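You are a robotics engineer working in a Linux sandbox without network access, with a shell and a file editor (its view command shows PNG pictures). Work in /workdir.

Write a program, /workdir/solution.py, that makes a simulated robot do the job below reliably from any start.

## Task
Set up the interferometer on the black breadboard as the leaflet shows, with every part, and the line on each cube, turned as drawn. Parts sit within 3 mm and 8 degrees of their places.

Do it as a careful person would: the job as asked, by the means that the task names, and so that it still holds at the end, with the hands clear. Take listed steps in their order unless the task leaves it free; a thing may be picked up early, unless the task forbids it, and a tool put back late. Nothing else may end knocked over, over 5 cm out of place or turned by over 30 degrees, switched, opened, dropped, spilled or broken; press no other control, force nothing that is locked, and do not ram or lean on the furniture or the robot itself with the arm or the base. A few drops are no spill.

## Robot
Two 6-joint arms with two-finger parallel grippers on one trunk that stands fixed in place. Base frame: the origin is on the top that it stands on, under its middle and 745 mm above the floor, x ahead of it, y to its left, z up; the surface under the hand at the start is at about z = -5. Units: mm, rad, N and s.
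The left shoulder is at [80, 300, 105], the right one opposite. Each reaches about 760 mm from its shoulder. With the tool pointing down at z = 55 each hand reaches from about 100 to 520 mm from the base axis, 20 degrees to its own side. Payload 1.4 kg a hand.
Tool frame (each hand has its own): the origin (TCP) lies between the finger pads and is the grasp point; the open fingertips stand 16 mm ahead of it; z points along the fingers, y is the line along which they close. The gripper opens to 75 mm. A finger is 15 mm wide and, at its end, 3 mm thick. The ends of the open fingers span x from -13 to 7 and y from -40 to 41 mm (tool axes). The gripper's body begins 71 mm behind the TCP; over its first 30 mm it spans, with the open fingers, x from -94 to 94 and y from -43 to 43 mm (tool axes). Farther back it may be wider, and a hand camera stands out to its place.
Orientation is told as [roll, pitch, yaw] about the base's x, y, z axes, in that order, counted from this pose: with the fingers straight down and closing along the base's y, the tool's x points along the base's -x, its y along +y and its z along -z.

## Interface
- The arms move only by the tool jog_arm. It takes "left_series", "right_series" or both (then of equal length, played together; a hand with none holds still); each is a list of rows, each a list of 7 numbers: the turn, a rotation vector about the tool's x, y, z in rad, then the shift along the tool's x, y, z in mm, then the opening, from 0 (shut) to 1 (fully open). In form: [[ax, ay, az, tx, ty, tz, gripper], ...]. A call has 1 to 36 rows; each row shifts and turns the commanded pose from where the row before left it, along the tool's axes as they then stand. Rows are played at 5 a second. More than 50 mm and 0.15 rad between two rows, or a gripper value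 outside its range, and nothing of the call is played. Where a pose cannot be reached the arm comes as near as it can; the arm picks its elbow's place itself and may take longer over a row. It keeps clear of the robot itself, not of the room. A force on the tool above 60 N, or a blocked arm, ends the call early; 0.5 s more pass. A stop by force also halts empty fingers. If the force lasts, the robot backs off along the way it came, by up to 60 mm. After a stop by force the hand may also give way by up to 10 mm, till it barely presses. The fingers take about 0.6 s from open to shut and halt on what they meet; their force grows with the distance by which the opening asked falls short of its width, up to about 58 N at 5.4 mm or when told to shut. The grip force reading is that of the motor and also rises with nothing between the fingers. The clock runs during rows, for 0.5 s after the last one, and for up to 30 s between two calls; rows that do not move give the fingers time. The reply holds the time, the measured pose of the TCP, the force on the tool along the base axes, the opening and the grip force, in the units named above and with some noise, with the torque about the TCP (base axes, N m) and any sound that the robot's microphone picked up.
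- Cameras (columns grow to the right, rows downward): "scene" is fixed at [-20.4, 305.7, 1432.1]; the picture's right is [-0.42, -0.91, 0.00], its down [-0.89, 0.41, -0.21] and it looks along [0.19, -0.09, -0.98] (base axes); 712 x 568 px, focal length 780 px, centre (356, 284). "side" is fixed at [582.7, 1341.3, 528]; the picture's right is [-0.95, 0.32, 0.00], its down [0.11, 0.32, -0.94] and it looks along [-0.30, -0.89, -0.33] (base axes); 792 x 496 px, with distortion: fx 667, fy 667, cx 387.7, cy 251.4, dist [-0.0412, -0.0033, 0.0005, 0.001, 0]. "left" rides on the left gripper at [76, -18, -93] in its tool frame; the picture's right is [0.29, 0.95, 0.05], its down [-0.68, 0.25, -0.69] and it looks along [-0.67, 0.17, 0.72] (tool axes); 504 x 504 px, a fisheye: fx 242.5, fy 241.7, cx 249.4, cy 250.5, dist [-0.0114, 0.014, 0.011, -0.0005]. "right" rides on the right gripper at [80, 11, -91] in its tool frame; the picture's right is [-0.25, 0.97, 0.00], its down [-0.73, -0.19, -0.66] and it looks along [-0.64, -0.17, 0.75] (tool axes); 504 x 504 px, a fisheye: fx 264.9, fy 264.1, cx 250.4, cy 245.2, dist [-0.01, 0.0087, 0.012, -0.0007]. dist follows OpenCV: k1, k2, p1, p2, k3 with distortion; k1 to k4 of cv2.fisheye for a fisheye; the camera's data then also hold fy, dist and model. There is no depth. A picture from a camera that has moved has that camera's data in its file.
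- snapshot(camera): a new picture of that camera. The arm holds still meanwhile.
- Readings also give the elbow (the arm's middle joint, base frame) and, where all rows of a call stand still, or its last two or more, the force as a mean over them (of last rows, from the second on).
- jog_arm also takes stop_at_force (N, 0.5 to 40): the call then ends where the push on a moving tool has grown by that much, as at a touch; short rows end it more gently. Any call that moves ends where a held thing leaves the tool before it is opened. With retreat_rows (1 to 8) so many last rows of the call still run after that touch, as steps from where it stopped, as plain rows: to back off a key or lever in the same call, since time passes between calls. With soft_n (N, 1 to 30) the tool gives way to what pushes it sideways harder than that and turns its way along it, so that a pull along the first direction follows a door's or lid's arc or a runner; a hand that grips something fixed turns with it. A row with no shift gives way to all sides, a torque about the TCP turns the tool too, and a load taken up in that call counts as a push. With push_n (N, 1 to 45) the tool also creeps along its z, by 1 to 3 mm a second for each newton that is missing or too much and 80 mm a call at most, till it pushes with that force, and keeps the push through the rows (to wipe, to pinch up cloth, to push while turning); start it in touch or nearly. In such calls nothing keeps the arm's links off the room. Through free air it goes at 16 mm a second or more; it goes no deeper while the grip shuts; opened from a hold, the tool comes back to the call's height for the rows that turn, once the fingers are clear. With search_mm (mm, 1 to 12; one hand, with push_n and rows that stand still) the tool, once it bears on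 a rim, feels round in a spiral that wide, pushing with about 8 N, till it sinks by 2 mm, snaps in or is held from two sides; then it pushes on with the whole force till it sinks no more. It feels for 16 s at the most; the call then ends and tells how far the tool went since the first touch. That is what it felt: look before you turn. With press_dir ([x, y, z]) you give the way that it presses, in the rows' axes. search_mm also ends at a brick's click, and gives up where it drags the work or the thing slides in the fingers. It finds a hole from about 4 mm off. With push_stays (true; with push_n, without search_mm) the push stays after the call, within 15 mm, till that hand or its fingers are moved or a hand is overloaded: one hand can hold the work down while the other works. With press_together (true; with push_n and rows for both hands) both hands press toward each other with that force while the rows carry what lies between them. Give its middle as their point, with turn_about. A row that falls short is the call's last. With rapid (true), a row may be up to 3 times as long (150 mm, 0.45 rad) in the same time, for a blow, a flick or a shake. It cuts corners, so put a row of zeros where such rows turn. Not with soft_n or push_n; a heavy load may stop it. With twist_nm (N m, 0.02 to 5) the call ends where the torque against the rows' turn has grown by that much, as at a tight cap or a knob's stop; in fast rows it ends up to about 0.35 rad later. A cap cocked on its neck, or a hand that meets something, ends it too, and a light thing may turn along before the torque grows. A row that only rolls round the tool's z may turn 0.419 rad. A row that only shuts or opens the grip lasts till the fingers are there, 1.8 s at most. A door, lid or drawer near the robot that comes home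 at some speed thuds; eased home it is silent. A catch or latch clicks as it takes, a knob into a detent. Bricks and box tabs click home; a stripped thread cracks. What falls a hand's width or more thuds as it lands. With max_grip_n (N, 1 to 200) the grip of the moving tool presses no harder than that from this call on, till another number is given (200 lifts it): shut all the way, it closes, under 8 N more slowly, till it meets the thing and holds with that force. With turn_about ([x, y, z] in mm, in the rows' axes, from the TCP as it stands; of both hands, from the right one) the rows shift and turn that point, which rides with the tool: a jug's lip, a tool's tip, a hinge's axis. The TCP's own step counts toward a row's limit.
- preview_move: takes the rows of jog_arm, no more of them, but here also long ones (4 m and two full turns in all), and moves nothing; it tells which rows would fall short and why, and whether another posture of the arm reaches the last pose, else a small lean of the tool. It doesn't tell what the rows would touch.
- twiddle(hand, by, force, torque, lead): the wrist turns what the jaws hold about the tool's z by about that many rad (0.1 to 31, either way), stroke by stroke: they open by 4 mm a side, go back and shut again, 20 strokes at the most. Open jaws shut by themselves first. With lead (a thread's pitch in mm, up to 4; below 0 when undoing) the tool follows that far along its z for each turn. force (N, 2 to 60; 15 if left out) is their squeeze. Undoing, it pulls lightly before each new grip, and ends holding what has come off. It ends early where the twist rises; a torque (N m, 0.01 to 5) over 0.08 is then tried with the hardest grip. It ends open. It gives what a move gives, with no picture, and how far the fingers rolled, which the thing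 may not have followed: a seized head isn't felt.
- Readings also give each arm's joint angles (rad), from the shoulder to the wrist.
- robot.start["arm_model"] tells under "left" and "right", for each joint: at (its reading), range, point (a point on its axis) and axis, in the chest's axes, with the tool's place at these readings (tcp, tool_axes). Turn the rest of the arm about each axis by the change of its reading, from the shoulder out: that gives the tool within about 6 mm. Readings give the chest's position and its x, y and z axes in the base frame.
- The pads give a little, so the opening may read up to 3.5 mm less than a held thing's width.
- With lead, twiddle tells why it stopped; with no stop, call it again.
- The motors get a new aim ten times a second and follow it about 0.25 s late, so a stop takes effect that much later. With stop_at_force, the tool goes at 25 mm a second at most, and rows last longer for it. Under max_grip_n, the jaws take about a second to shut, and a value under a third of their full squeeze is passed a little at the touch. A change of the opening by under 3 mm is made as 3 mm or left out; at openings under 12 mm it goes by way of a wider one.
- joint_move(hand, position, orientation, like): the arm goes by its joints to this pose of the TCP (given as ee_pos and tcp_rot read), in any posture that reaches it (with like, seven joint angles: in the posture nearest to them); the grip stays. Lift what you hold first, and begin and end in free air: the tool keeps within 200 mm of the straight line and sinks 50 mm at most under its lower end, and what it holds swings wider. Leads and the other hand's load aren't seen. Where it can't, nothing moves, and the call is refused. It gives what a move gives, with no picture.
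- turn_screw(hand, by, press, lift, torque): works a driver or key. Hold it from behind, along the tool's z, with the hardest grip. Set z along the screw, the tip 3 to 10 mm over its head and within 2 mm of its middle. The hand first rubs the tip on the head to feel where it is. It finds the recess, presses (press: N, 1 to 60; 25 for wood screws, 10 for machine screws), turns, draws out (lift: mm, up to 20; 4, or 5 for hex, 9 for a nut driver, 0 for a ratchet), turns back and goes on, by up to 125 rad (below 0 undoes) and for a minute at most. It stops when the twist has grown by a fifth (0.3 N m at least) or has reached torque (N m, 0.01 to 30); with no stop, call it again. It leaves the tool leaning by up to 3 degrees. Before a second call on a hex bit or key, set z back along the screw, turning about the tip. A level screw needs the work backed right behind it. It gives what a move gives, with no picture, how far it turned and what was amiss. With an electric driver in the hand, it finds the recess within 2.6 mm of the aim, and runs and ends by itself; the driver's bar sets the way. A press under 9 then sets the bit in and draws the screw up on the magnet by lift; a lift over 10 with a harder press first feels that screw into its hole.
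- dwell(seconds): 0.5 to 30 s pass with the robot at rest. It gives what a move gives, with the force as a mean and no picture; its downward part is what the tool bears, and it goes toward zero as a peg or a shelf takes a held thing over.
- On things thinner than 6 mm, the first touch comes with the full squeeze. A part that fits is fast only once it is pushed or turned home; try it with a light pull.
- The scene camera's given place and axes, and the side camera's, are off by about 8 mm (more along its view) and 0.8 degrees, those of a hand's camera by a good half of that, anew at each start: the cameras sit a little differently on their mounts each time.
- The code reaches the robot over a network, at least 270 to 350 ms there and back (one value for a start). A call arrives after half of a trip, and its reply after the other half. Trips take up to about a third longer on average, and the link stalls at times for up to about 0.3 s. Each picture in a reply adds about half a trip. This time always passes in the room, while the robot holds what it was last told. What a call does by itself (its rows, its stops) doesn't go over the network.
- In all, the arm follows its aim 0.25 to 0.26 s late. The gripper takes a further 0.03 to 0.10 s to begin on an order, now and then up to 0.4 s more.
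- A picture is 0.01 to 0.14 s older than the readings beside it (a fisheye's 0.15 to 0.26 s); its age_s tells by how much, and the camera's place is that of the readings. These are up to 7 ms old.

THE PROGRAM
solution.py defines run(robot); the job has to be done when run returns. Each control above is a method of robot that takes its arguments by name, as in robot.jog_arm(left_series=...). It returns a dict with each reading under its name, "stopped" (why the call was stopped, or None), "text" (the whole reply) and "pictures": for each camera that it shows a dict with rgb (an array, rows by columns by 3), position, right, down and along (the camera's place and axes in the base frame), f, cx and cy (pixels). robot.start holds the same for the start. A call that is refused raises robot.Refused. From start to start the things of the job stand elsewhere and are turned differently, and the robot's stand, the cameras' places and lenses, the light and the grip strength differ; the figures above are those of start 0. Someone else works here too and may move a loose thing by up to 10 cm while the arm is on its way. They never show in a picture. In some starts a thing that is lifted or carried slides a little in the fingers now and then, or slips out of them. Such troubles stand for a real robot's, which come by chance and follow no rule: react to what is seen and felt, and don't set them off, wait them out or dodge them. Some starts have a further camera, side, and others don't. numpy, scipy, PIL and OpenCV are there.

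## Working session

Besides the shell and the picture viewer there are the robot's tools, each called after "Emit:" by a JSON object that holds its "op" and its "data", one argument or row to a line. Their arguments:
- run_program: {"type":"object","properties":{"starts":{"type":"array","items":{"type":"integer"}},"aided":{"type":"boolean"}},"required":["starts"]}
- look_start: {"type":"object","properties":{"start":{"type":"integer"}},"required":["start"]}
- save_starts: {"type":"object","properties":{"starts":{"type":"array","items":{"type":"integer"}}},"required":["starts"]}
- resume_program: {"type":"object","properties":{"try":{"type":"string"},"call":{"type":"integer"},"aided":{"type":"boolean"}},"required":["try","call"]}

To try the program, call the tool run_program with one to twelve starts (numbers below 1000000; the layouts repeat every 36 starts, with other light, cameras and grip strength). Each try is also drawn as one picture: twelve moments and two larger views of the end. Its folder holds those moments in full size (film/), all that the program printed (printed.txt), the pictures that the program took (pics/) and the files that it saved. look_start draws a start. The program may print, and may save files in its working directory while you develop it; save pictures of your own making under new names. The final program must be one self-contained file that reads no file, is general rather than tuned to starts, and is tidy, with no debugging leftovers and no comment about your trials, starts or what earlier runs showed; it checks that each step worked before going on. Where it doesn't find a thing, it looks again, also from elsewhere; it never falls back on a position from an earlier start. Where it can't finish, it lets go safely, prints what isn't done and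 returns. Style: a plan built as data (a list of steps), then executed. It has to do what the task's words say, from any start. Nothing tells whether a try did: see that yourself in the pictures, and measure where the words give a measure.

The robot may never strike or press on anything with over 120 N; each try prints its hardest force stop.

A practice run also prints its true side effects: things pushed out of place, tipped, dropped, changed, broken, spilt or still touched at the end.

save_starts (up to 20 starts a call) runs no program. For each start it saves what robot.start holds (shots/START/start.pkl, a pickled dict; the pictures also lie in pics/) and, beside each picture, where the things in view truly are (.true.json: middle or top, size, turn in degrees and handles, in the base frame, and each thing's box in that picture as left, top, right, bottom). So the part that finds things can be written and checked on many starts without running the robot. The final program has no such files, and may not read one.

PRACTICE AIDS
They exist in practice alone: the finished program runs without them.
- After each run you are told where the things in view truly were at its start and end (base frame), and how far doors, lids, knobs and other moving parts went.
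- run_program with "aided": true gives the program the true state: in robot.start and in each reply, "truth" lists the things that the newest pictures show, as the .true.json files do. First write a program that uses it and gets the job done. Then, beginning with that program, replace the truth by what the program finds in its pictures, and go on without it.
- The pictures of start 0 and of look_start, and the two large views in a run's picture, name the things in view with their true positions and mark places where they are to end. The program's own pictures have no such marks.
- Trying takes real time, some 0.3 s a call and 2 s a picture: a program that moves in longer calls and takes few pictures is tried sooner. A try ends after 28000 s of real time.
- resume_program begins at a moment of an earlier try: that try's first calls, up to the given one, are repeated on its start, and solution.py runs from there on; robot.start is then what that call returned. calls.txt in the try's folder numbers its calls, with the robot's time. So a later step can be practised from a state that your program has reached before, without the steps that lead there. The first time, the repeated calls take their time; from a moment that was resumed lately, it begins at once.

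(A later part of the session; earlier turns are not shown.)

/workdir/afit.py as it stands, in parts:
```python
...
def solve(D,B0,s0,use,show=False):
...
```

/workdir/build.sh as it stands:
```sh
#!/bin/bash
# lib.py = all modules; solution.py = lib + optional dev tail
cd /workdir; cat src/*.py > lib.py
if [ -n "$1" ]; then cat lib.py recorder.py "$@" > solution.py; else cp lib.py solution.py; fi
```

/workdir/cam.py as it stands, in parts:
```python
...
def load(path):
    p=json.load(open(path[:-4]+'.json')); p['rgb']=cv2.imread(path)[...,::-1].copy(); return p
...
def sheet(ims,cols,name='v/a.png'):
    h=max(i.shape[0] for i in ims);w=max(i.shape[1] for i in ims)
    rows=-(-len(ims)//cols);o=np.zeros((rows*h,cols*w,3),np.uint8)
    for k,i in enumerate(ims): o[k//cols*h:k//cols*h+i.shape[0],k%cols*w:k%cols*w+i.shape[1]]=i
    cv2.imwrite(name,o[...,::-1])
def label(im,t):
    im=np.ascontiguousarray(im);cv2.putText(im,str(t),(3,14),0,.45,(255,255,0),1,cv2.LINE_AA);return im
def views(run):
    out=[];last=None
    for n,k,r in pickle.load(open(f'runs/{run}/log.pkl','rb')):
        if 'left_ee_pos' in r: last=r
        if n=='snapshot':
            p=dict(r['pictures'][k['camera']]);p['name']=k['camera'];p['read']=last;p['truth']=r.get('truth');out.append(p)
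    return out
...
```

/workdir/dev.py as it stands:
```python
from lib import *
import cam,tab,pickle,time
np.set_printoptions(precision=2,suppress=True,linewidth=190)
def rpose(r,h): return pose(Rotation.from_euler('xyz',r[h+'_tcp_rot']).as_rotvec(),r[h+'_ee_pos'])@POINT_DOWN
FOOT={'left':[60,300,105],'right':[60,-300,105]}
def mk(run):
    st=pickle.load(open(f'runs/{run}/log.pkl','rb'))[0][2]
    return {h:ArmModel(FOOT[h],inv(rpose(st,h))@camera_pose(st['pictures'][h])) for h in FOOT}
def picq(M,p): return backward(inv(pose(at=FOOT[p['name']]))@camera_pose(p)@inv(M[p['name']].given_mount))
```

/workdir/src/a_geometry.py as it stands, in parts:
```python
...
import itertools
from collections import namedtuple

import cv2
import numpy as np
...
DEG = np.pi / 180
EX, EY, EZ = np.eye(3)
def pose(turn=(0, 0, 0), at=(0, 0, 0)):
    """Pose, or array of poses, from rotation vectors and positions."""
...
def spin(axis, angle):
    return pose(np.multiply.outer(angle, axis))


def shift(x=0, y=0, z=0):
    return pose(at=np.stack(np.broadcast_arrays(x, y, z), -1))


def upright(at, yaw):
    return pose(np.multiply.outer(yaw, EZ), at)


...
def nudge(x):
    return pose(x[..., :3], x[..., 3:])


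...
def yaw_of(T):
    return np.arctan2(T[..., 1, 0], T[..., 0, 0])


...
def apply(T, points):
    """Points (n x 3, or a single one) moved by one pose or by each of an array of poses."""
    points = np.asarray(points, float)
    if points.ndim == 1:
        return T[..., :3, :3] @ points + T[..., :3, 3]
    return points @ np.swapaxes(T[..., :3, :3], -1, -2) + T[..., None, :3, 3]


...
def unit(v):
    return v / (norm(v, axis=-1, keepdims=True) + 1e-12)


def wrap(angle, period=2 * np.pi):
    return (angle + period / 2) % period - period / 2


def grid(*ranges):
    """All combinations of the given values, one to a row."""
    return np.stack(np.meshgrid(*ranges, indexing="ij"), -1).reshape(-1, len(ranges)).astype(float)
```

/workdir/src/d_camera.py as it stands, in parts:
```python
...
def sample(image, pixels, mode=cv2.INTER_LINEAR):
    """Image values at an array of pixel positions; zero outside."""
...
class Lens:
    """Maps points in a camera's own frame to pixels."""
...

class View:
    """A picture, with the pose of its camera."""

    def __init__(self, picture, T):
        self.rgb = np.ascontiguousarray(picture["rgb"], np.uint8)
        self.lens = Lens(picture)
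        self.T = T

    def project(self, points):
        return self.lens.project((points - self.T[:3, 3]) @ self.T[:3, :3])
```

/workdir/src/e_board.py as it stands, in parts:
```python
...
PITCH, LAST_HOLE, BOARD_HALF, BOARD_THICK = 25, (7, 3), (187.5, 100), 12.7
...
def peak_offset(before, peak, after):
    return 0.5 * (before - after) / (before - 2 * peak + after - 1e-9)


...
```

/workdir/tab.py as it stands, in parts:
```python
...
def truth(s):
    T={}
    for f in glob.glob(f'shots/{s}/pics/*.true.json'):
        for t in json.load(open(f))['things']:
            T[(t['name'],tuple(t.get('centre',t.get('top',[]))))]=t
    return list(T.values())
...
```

View /workdir/v/a.png

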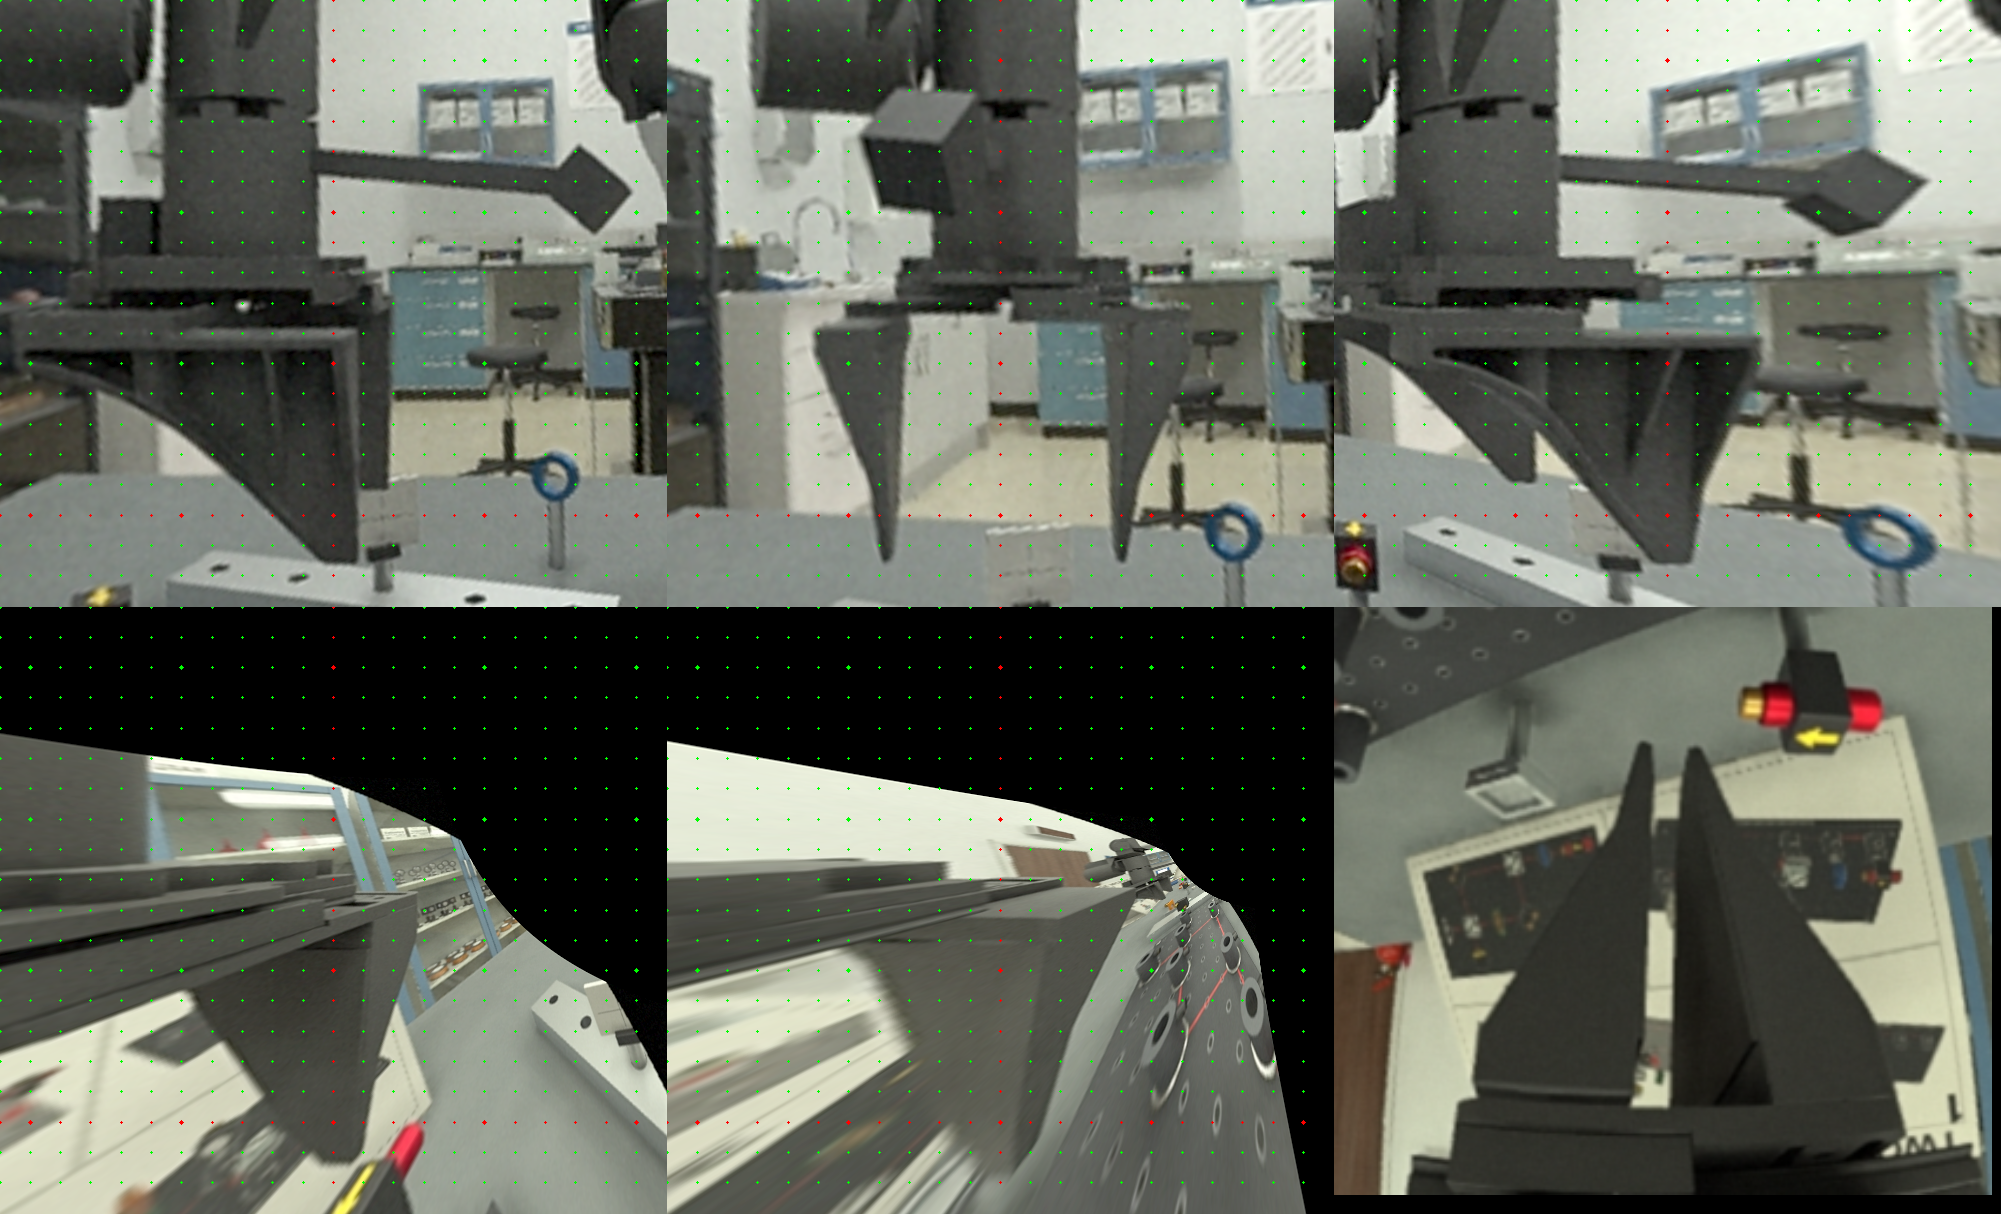

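```bash
cd /workdir
cat > src/b_shapes.py <<'E'
# ---------------------------------------------------------------- shapes

def spaced(low, high, gap):
    count = max(1, int(round((high - low) / gap)))
    return low + (np.arange(count) + 0.5) * (high - low) / count


class Solid:
    """A box or, with round=True, a cylinder about its own z; it is a cavity if paint is None."""

    def __init__(self, T, half, paint, round=False):
        self.T, self.half, self.paint, self.round = T, np.array(half, float), paint, round

    def distance(self, points):
        p = np.abs((points - self.T[:3, 3]) @ self.T[:3, :3])
        x, y, z = p[..., 0] - self.half[0], p[..., 1] - self.half[1], p[..., 2] - self.half[2]
        if self.round:
            x, y = np.hypot(p[..., 0], p[..., 1]) - self.half[0], -np.inf
        outside = np.sqrt(np.maximum(x, 0) ** 2 + np.maximum(y, 0) ** 2 + np.maximum(z, 0) ** 2)
        return outside + np.minimum(np.maximum(np.maximum(x, y), z), 0)

    def placed(self, pieces):
        points = np.vstack([p for p, _ in pieces])
        directions = np.vstack([np.broadcast_to(d, p.shape) for p, d in pieces])
        return apply(self.T, points), directions @ self.T[:3, :3].T

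    def ring(self, gap):
        angle = spaced(0, 2 * np.pi, min(gap / self.half[0], 0.8))
        return np.c_[np.cos(angle), np.sin(angle), 0 * angle]

    def edges(self, gap):
        """Points on the sharp edges, with the edges' directions."""
        ends = [[-h, h] if h > 0.4 else [0] for h in self.half]
        if self.round:
            ring = self.ring(gap)
            return self.placed([(ring * self.half[0] + z * EZ, np.cross(EZ, ring)) for z in ends[2]])
        return self.placed([(grid(*ends[:i], spaced(-h, h, gap), *ends[i + 1:]), np.eye(3)[i])
                            for i, h in enumerate(self.half) if h > 1.6])

    def outline(self, eye, gap):
        """The same for a cylinder's two sides, as seen from the eye."""
        towards = apply(inv(self.T), eye)
        spread = np.arccos(min(1, self.half[0] / (norm(towards[:2]) + 1e-9)))
        along = np.outer(spaced(-self.half[2], self.half[2], gap), EZ)
        angles = np.arctan2(towards[1], towards[0]) + np.array([-spread, spread])
        return self.placed([(along + apply(spin(EZ, a), EX * self.half[0]), EZ) for a in angles])

    def faces(self, gap):
        """Points on the faces, with their outward normals."""
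        spans = [spaced(-h, h, gap) for h in self.half]
        flats = [(grid(*spans[:i], [side * h], *spans[i + 1:]), side * np.eye(3)[i])
                 for i, h in enumerate(self.half) for side in (-1, 1)]
        if not self.round:
            return self.placed(flats)
        ring = self.ring(gap)
        return self.placed([(p[norm(p[:, :2], axis=1) < self.half[0] - 1], n) for p, n in flats[4:]]
                           + [(ring * self.half[0] + z * EZ, ring) for z in spans[2]])


def box(x, y, z, paint, turn=(0, 0, 0)):
    """Each extent is a (low, high) pair or, if it is centred, a length."""
    spans = np.array([s if np.ndim(s) else (-s / 2, s / 2) for s in (x, y, z)], float)
    return Solid(pose(turn) @ pose(at=spans.mean(1)), np.ptp(spans, axis=1) / 2, paint)


def barrel(x, radius, paint, y=0, z=70):
    half = [radius, radius, np.ptp(x) / 2]
    return Solid(pose(EY * np.pi / 2, [np.mean(x), y, z]), half, paint, round=True)


def pillar(z, radius, paint, x=0, y=0):
    return Solid(shift(x, y, np.mean(z)), [radius, radius, np.ptp(z) / 2], paint, round=True)


class Shape:
    """A thing made of solids, with sample points on its edges and faces."""

    def __init__(self, *solids, gap=3.5):
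        self.solids, self.gap = solids, gap
        points, along = (np.vstack(c) for c in zip(*[s.edges(gap) for s in solids]))
        keep = np.abs(self.distance(points)) < 0.2
        self.edge_points, self.edge_along = points[keep], along[keep]
        faces = [(*s.faces(1.2 * gap), s.paint) for s in solids if s.paint]
        points = np.vstack([p for p, _, _ in faces])
        normals = np.vstack([n for _, n, _ in faces])
        paints = np.concatenate([[paint] * len(p) for p, _, paint in faces])
        keep = (self.distance(points + 0.3 * normals) > 0.2) & (self.distance(points - 0.1 * normals) < 0)
        self.skin, self.normals, self.paints = points[keep], normals[keep], paints[keep]
        self.low, self.high = self.edge_points.min(0), self.edge_points.max(0)
        self.middle = (self.low + self.high) / 2
        self.radius = norm(self.high - self.low) / 2

    def distance(self, points):
        """Signed distance from the surface; a cavity cuts the solids listed before it."""
        d = np.inf
        for solid in self.solids:
            d = np.minimum(d, solid.distance(points)) if solid.paint else np.maximum(d, -solid.distance(points))
        return d

    def hides(self, points, eye):
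        """Which points on or near the shape it hides from the eye."""
        steps = np.geomspace(1.2, 2 * self.radius, 16)
        return self.distance(points[:, None] + unit(eye - points)[:, None] * steps[:, None]).min(1) < -0.12

    def seen_from(self, eye):
        """Visible edge points, their directions, visible face points and their paints."""
        sides = [s.outline(eye, self.gap) for s in self.solids if s.round and s.paint]
        points = np.vstack([self.edge_points] + [p for p, _ in sides])
        along = np.vstack([self.edge_along] + [a for _, a in sides])
        edge = ~self.hides(points, eye) & (np.abs(np.sum(unit(eye - points) * along, 1)) < 0.95)
        face = np.sum(unit(eye - self.skin) * self.normals, 1) > 0.3
        face[face] = ~self.hides(self.skin[face], eye)
        return points[edge], along[edge], self.skin[face], self.paints[face]


E
cat > src/b_shapes_kit.py <<'E'
# The kit at nominal size. Each part's origin is under its foot and its x is its optical axis.
POST_RADIUS = 6.35


def post(top):
    return pillar((0, top), POST_RADIUS, "steel")


SHAPES = {
    "laser": Shape(post(52), box(22, 26, (52, 85), "black"), barrel((-25, 23), 8, "red"),
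                   barrel((23, 31), 5.5, "brass"), box((-8, 5), 3.5, (85, 85.3), "yellow")),
    "lens": Shape(post(53), barrel((-5, 5), 18, "blue"), barrel((-5, 5), 12, None)),
    "mirror": Shape(post(52), box((-6, 2), 36, (52, 88), "black"), box((4, 10), 36, (52, 88), "black"),
                    barrel((10, 12.5), 12.7, "steel"), barrel((-16, -6), 4.5, "brass", 12, 82),
                    barrel((-16, -6), 4.5, "brass", -12, 58)),
    "trap": Shape(post(58), barrel((-16, 10), 14, "black"), barrel((10, 16), 14.5, "yellow"),
                  barrel((6, 16), 8, None)),
    "platform": Shape(post(52), box(34.6, 34.6, (51.3, 63.3), "alloy"), box(26.6, 26.6, (57.3, 63.3), None)),
    "plate holder": Shape(post(48), box(15, 45, (47, 61), "green"), box(7, 37, (52, 61), None)),
    "screen": Shape(post(44), box(10, 18, (44, 50), "black"), box(3, 48, (48, 94), "card")),
    "cube": Shape(box(25.4, 25.4, (0, 25.4), "glass"), box(25, 25, (25.4, 25.6), "white"),
                  box(31, 3, (25.6, 25.8), "ink", EZ * 45 * DEG), gap=2.8),
    "plate": Shape(box(6, 36, (0, 46), "orange"), barrel((-3, 3), 9, None, z=18)),
}


E
python3 - <<'E'
s=open('/workdir/src/d_camera.py').read()
s=s[:s.index('class View')]+'''def ramp(x, zero, one):
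    return np.clip((x - zero) / (one - zero), 0, 1)


class View:
    """A picture with the pose of its camera, and the edges and paints found in it."""

    TABLE = grid(range(120, 520, 20), range(-600, 800, 20), [0])

    def __init__(self, picture, T, covered=()):
        self.rgb = np.ascontiguousarray(picture["rgb"], np.uint8)
        self.lens = Lens(picture)
        self.T = T
        self.valid = np.ones(self.lens.shape, np.float32)
        if self.lens.fisheye:
            labels = cv2.connectedComponents(np.uint8(cv2.blur(self.rgb, (5, 5)).max(2) < 9))[1]
            rim = np.isin(labels, [n for n in labels[[0, 0, -1, -1], [0, -1, 0, -1]] if n])
            self.valid[ndimage.binary_dilation(rim, iterations=7)] = 0
        for corners in covered:
            pixels = self.lens.project(corners)
            cv2.fillConvexPoly(self.valid, cv2.convexHull(np.int32(pixels.clip(-3e3, 3e3).round())), 0)
        self.valid = cv2.erode(self.valid, np.ones((3, 3)), borderValue=0)

    def project(self, points):
        return self.lens.project((points - self.T[:3, 3]) @ self.T[:3, :3])

    def shows(self, points):
        return sample(self.valid, self.project(points)) > 0.9

    @cached_property
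    def balanced(self):
        """The picture divided by the table's colour."""
        colours = sample(self.rgb, self.project(self.TABLE[self.shows(self.TABLE)]))
        if len(colours) < 50:
            colours = self.rgb[self.valid > 0]
        light = colours.sum(1)
        low, high = np.percentile(light, [45, 80])
        return np.float32(self.rgb / (np.median(colours[(light >= low) & (light <= high)], 0) + 1))

    @cached_property
    def tensor(self):
        """Squared colour gradients: xx - yy, 2 xy and xx + yy."""
        image = cv2.GaussianBlur(np.sqrt(self.balanced + 0.05), (0, 0), 0.7)
        gx, gy = (cv2.Scharr(image, -1, *order) / 32 for order in ((1, 0), (0, 1)))
        return np.dstack([np.mean(g, 2) for g in (gx * gx - gy * gy, 2 * gx * gy, gx * gx + gy * gy)])

    @cached_property
    def edges(self):
        """Edge direction as a doubled angle, of length near one on a clear edge."""
        floor = 0.006 ** 2 + 4 * np.percentile(self.tensor[..., 2][self.valid > 0], 30)
        return np.float32(self.tensor[..., :2] / (self.tensor[..., 2:] + floor) * self.valid[..., None])

    @cached_property
    def paints(self):
        """For each paint, how well each pixel suits it, from 0 to 1."""
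        hue, saturation, value = cv2.split(cv2.cvtColor(self.balanced + 0.03, cv2.COLOR_RGB2HSV))

        def tint(middle, width, least=0.4):
            return ramp(np.abs(wrap(hue - middle, 360)), width + 8, width) * ramp(saturation, least / 2, least)

        grey = ramp(saturation, 0.45, 0.25)
        maps = dict(red=tint(355, 14), orange=tint(24, 10), brass=tint(38, 14, 0.35), yellow=tint(52, 12),
                    green=tint(130, 30), blue=tint(212, 18), black=ramp(value, 0.9, 0.62),
                    ink=ramp(value / cv2.dilate(value, np.ones((9, 9))), 0.95, 0.7),
                    white=grey * ramp(value, 1.0, 1.3), alloy=grey * ramp(value, 0.6, 1.0),
                    card=grey * ramp(value, 0.7, 1.1))
        return {paint: np.float32(suits * self.valid) for paint, suits in maps.items()}


'''
open('/workdir/src/d_camera.py','w').write(s)
s=open('/workdir/src/a_geometry.py').read()
s=s.replace("from collections import namedtuple\n","from collections import namedtuple\nfrom functools import cached_property\n")
open('/workdir/src/a_geometry.py','w').write(s)
E
cat > src/c_kinematics_hand.py <<'E'
# Sections through a finger, in the tool frame: z, lowest and highest x, thickness.
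FINGER = np.array([(15.5, -4, 7, 3), (0, -18, 9.5, 7), (-20, -38, 12.5, 12), (-32, -56, 14, 17),
                   (-52, -100, 17, 25), (-68, -100, 18, 25)])
FULL_OPENING = 75.5


def hand_hulls(opening):
    """Corners of convex pieces that together cover the fingers and the gripper's body."""
    hulls = [grid((-94, 13), (-45, 45), (-85, -66)), grid((-75, -13), (-31, 31), (-150, -85))]
    for side in (-1, 1):
        sections = [grid((back, front), side * (opening / 2 + np.array([0, thick])), [z])
                    for z, back, front, thick in FINGER]
        hulls += [np.vstack(pair) for pair in zip(sections, sections[1:])]
    return hulls


E
cat > src/f_match.py <<'E'
# ---------------------------------------------------------------- fitting shapes to pictures

def visible_features(shape, size, T, view):
    """What the view sees of the shape at T: edge points, their normals in the picture, skin, paints."""
    points, along, skin, paints = shape.seen_from(apply(inv(T), view.T[:3, 3]) / size)
    points, skin = apply(T, points * size), apply(T, skin * size)
    step = unit(view.project(points + 0.5 * along @ T[:3, :3].T) - view.project(points))
    return points, np.c_[-step[:, 1], step[:, 0]], skin, paints


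def doubled(normals):
    return np.stack([normals[..., 0] ** 2 - normals[..., 1] ** 2, 2 * normals[..., 0] * normals[..., 1]], -1)


def paint_weights(paints, view):
    """Each telling paint with the mask of its samples and its share of the verdict."""
    masks = {paint: paints == paint for paint in np.unique(paints) if paint in view.paints}
    total = sum(mask.sum() ** 0.3 for mask in masks.values())
    return [(paint, mask, mask.sum() ** 0.3 / total) for paint, mask in masks.items()]


def verdict(edge, paint):
    return np.maximum(edge + 0.15, 0) / 1.15 * (0.1 + 0.9 * paint ** 1.5)


def match(shape, size, poses, views):
    """How well the views show the shape, from 0 to 1, at each of some poses that differ little."""
    poses = poses.reshape(-1, 4, 4)
    middle = poses[len(poses) // 2]
    total, weight = np.zeros(len(poses)), np.zeros(len(poses))
    for view in views:
        points, normals, skin, paints = visible_features(shape, size, middle, view)
        if len(points) < 5:
            continue
        to_camera = np.float32(inv(view.T) @ poses @ inv(middle))

        def pixels(p):
            return view.lens.project(np.float32(p) @ np.swapaxes(to_camera[:, :3, :3], 1, 2) + to_camera[:, None, :3, 3])

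        at = pixels(points)
        shown = sample(view.valid, at).mean(1)
        edge = np.sum(sample(view.edges, at) * doubled(normals), 2).mean(1) / (shown + 0.02)
        paint, known = 0.01, 0.02
        for name, mask, share in paint_weights(paints, view):
            at = pixels(skin[mask])
            paint += share * sample(view.paints[name], at).mean(1)
            known += share * sample(view.valid, at).mean(1)
        total += shown * verdict(edge, paint / known)
        weight += shown
    return total / np.maximum(weight, 0.3)


def nearest_edges(view, points, normals, reach):
    """Look along each normal for the picture's edge: its pixel, and a weight from 0 to 1."""
    steps = np.arange(-reach - 0.5, reach + 0.6, 0.5)
    start = view.project(points)
    line = start[:, None] + normals[:, None] * steps[:, None]
    across = doubled(normals)[:, None]
    strength = np.sqrt(np.maximum(np.sum(sample(view.tensor, line, cv2.INTER_CUBIC)[..., :2] * across, 2), 0))
    clear = np.sum(sample(view.edges, line) * across, 2)[:, 1:-1]
    peak = (strength[:, 1:-1] >= strength[:, :-2]) & (strength[:, 1:-1] > strength[:, 2:])
    merit = peak * np.maximum(clear, 0) * strength[:, 1:-1] ** 0.3 * np.exp(-(steps[1:-1] / reach) ** 2)
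    rows, best = np.arange(len(points)), merit.argmax(1)
    fine = np.clip(peak_offset(*[strength[rows, best + k] for k in range(3)]), -0.5, 0.5)
    weight = (merit[rows, best] > 0) * ramp(clear[rows, best], 0.15, 0.8)
    return start + normals * (steps[best + 1] + 0.5 * fine)[:, None], weight


def refine(shape, size, T, views, freedom, frame=None, reaches=(4, 3, 2, 2, 1.5, 1.5)):
    """Move the pose T until the shape's edges lie on those in the views.

    freedom holds the expected error of T: turns about and shifts along the axes of frame.
    """
    frame = pose(at=T[:3, 3]) if frame is None else frame
    freedom, x = np.asarray(freedom, float), np.zeros(6)

    def moved(x):
        return frame @ nudge(x * freedom) @ inv(frame) @ T

    for reach in reaches:
        now = moved(x)
        trials = moved(x + np.vstack([np.zeros(6), 0.01 * np.eye(6)])) @ inv(now)
        A, b = np.eye(6), -x
        for view in views:
            points, normals, _, _ = visible_features(shape, size, now, view)
            if len(points) < 5:
                continue
            found, weight = nearest_edges(view, points, normals, reach)
            gaps = np.sum((view.project(apply(trials, points)) - found) * normals, 2)
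            J = (gaps[1:] - gaps[0]) / 0.01
            weight = weight / (1 + (gaps[0] / (0.4 * reach)) ** 2)
            A, b = A + (J * weight) @ J.T, b - J @ (weight * gaps[0])
        x = x + np.linalg.solve(A, b)
    return moved(x)


E
./build.sh; cat >> dev.py <<'E'
NAME={'diode laser':'laser','expander lens':'lens','steering mirror':'mirror','beam trap':'trap','cube platform':'platform','phase plate holder':'plate holder','fringe screen':'screen','beam splitter cube':'cube','phase plate':'plate'}
def wviews(st):
    V,B,s,E,MT=pickle.load(open(f'w{st}.pkl','rb'))
    return [View(p,T,[apply(inv(MT[p['name']]),h) for h in hand_hulls(75)] if p['name']!='scene' else ()) for p,T in V],B,s
def overlay(v,shape,s,T,n=300,w=None,txt='',others=()):
    c=apply(T,shape.middle*s);w=w or 2.3*shape.radius
    z=unit(c-v.T[:3,3]);x=unit(np.cross(z,EZ));y=np.cross(z,x);g=(np.arange(n)-n/2+.5)*w/n
    im=sample(v.rgb,v.project(c+g[None,:,None]*x+g[:,None,None]*y),cv2.INTER_CUBIC).copy()
    for (sh,TT),col in zip([(shape,T),*others],[(255,0,255),(0,255,255),(255,255,0)]*9):
      P=visible_features(sh,s,TT,v)[0];P=P[v.shows(P)]-v.T[:3,3];P=P/(P@z)[:,None]*norm(c-v.T[:3,3])
      for p in P: cv2.circle(im,(int((p@x*n/w+n/2-.5)*8),int((p@y*n/w+n/2-.5)*8)),7,col,-1,cv2.LINE_AA,3)
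    return cam.label(im,txt)
E
cat > t5.py <<'E'
from dev import *
import sys
ims=[];res={}
for st in (20,24):
  V,B,s=wviews(st)
  for t in tab.truth(st):
    k=NAME.get(t['name'])
    if not k or (sys.argv[1:] and k not in sys.argv[1:]): continue
    sh=SHAPES[k];c=np.array(t['centre']);vs=sorted([v for v in V if v.lens.fisheye and v.shows(c+grid((-20,20),(-20,20),(-20,40))).all()],key=lambda v:norm(v.T[:3,3]-c))[:14]
    if len(vs)<3 or norm(vs[2].T[:3,3]-c)>300: continue
    z=B[2,3]-BOARD_THICK*s+{'screen':4,'plate':5}.get(k,0)*s;t0=time.time()
    G=grid(np.arange(-10,11,2),np.arange(-10,11,2),[-2,0,2])+[c[0],c[1],z];best=[]
    for yaw in np.arange(0,360,10)*DEG:
        P=upright(G,yaw);m=match(sh,s,P,vs[:4]);best.append((m.max(),P[m.argmax()]))
    m,T=max(best,key=lambda b:b[0]);T=refine(sh,s,T,vs,[0,0,.2,5,5,3]);T=refine(sh,s,T,vs,[0,0,.2,5,5,3])
    print(st,k,round(m,2),match(sh,s,T,vs),'d',apply(T,sh.middle*s)[:2]-c[:2],'dz',round(T[2,3]-z,1),'yaw',round(wrap(yaw_of(T)/DEG-t['yaw'],360),1),round(time.time()-t0,1),round(norm(vs[0].T[:3,3]-c)))
    res.setdefault(k,[]).append((norm(vs[1].T[:3,3]-c),st,T,[V.index(v) for v in vs]))
W={st:wviews(st) for st in (20,24)}
for k,l in res.items():
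    _,st,T,ix=min(l,key=lambda a:a[0]);V,B,s=W[st]
    ims+=[overlay(V[i],SHAPES[k],s,T,330) for i in (ix[0],ix[1],ix[4],ix[-2])]
cam.sheet(ims,6);pickle.dump(res,open('res.pkl','wb'))
E
python3 t5.py
```

```text
20 laser 0.45 [0.49] d [ 7.77 -8.36] dz -1.0 yaw -1.2 2.3 191
20 platform 0.6 [0.64] d [ 0.54 -1.24] dz -0.3 yaw -91.7 1.9 169
20 platform 0.43 [0.45] d [ 4.52 -7.42] dz -0.3 yaw 88.7 1.6 201
20 mirror 0.47 [0.55] d [-5.15 -6.49] dz 0.9 yaw -91.6 2.6 169
20 mirror 0.45 [0.48] d [-0.04 -6.27] dz -0.5 yaw -91.3 2.1 166
20 plate holder 0.65 [0.74] d [ 8.07 -1.62] dz -0.7 yaw 88.2 1.8 185
20 screen 0.43 [0.56] d [11.44 -4.08] dz 0.2 yaw 88.9 1.9 156
20 trap 0.62 [0.64] d [ 3.83 -0.25] dz -0.1 yaw -91.2 1.9 176
20 cube 0.64 [0.81] d [0.58 0.15] dz -0.0 yaw 178.8 1.1 197
20 cube 0.57 [0.63] d [-2.81 -5.2 ] dz -0.0 yaw -1.7 1.2 197
20 plate 0.5 [0.49] d [-3.88 -7.41] dz 0.3 yaw -90.9 0.8 192
24 laser 0.4 [0.55] d [-0.19 -4.04] dz -0.6 yaw -0.9 1.9 218
24 platform 0.53 [0.5] d [ 1.63 -2.42] dz -0.6 yaw 179.2 1.6 265
24 mirror 0.6 [0.57] d [-2.31 -4.13] dz -0.9 yaw -90.6 1.8 197
24 mirror 0.47 [0.54] d [-2.41  0.62] dz -0.8 yaw -90.0 1.6 172
24 plate holder 0.66 [0.68] d [-6.1  -5.01] dz -0.9 yaw 89.5 1.2 194
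24 screen 0.41 [0.53] d [ 0.68 -3.14] dz -0.1 yaw -90.6 1.1 203
24 trap 0.74 [0.77] d [-5.91 -0.07] dz -0.2 yaw -91.1 1.4 198
24 cube 0.7 [0.65] d [-4.66 -5.86] dz -0.1 yaw 178.3 0.9 256
```

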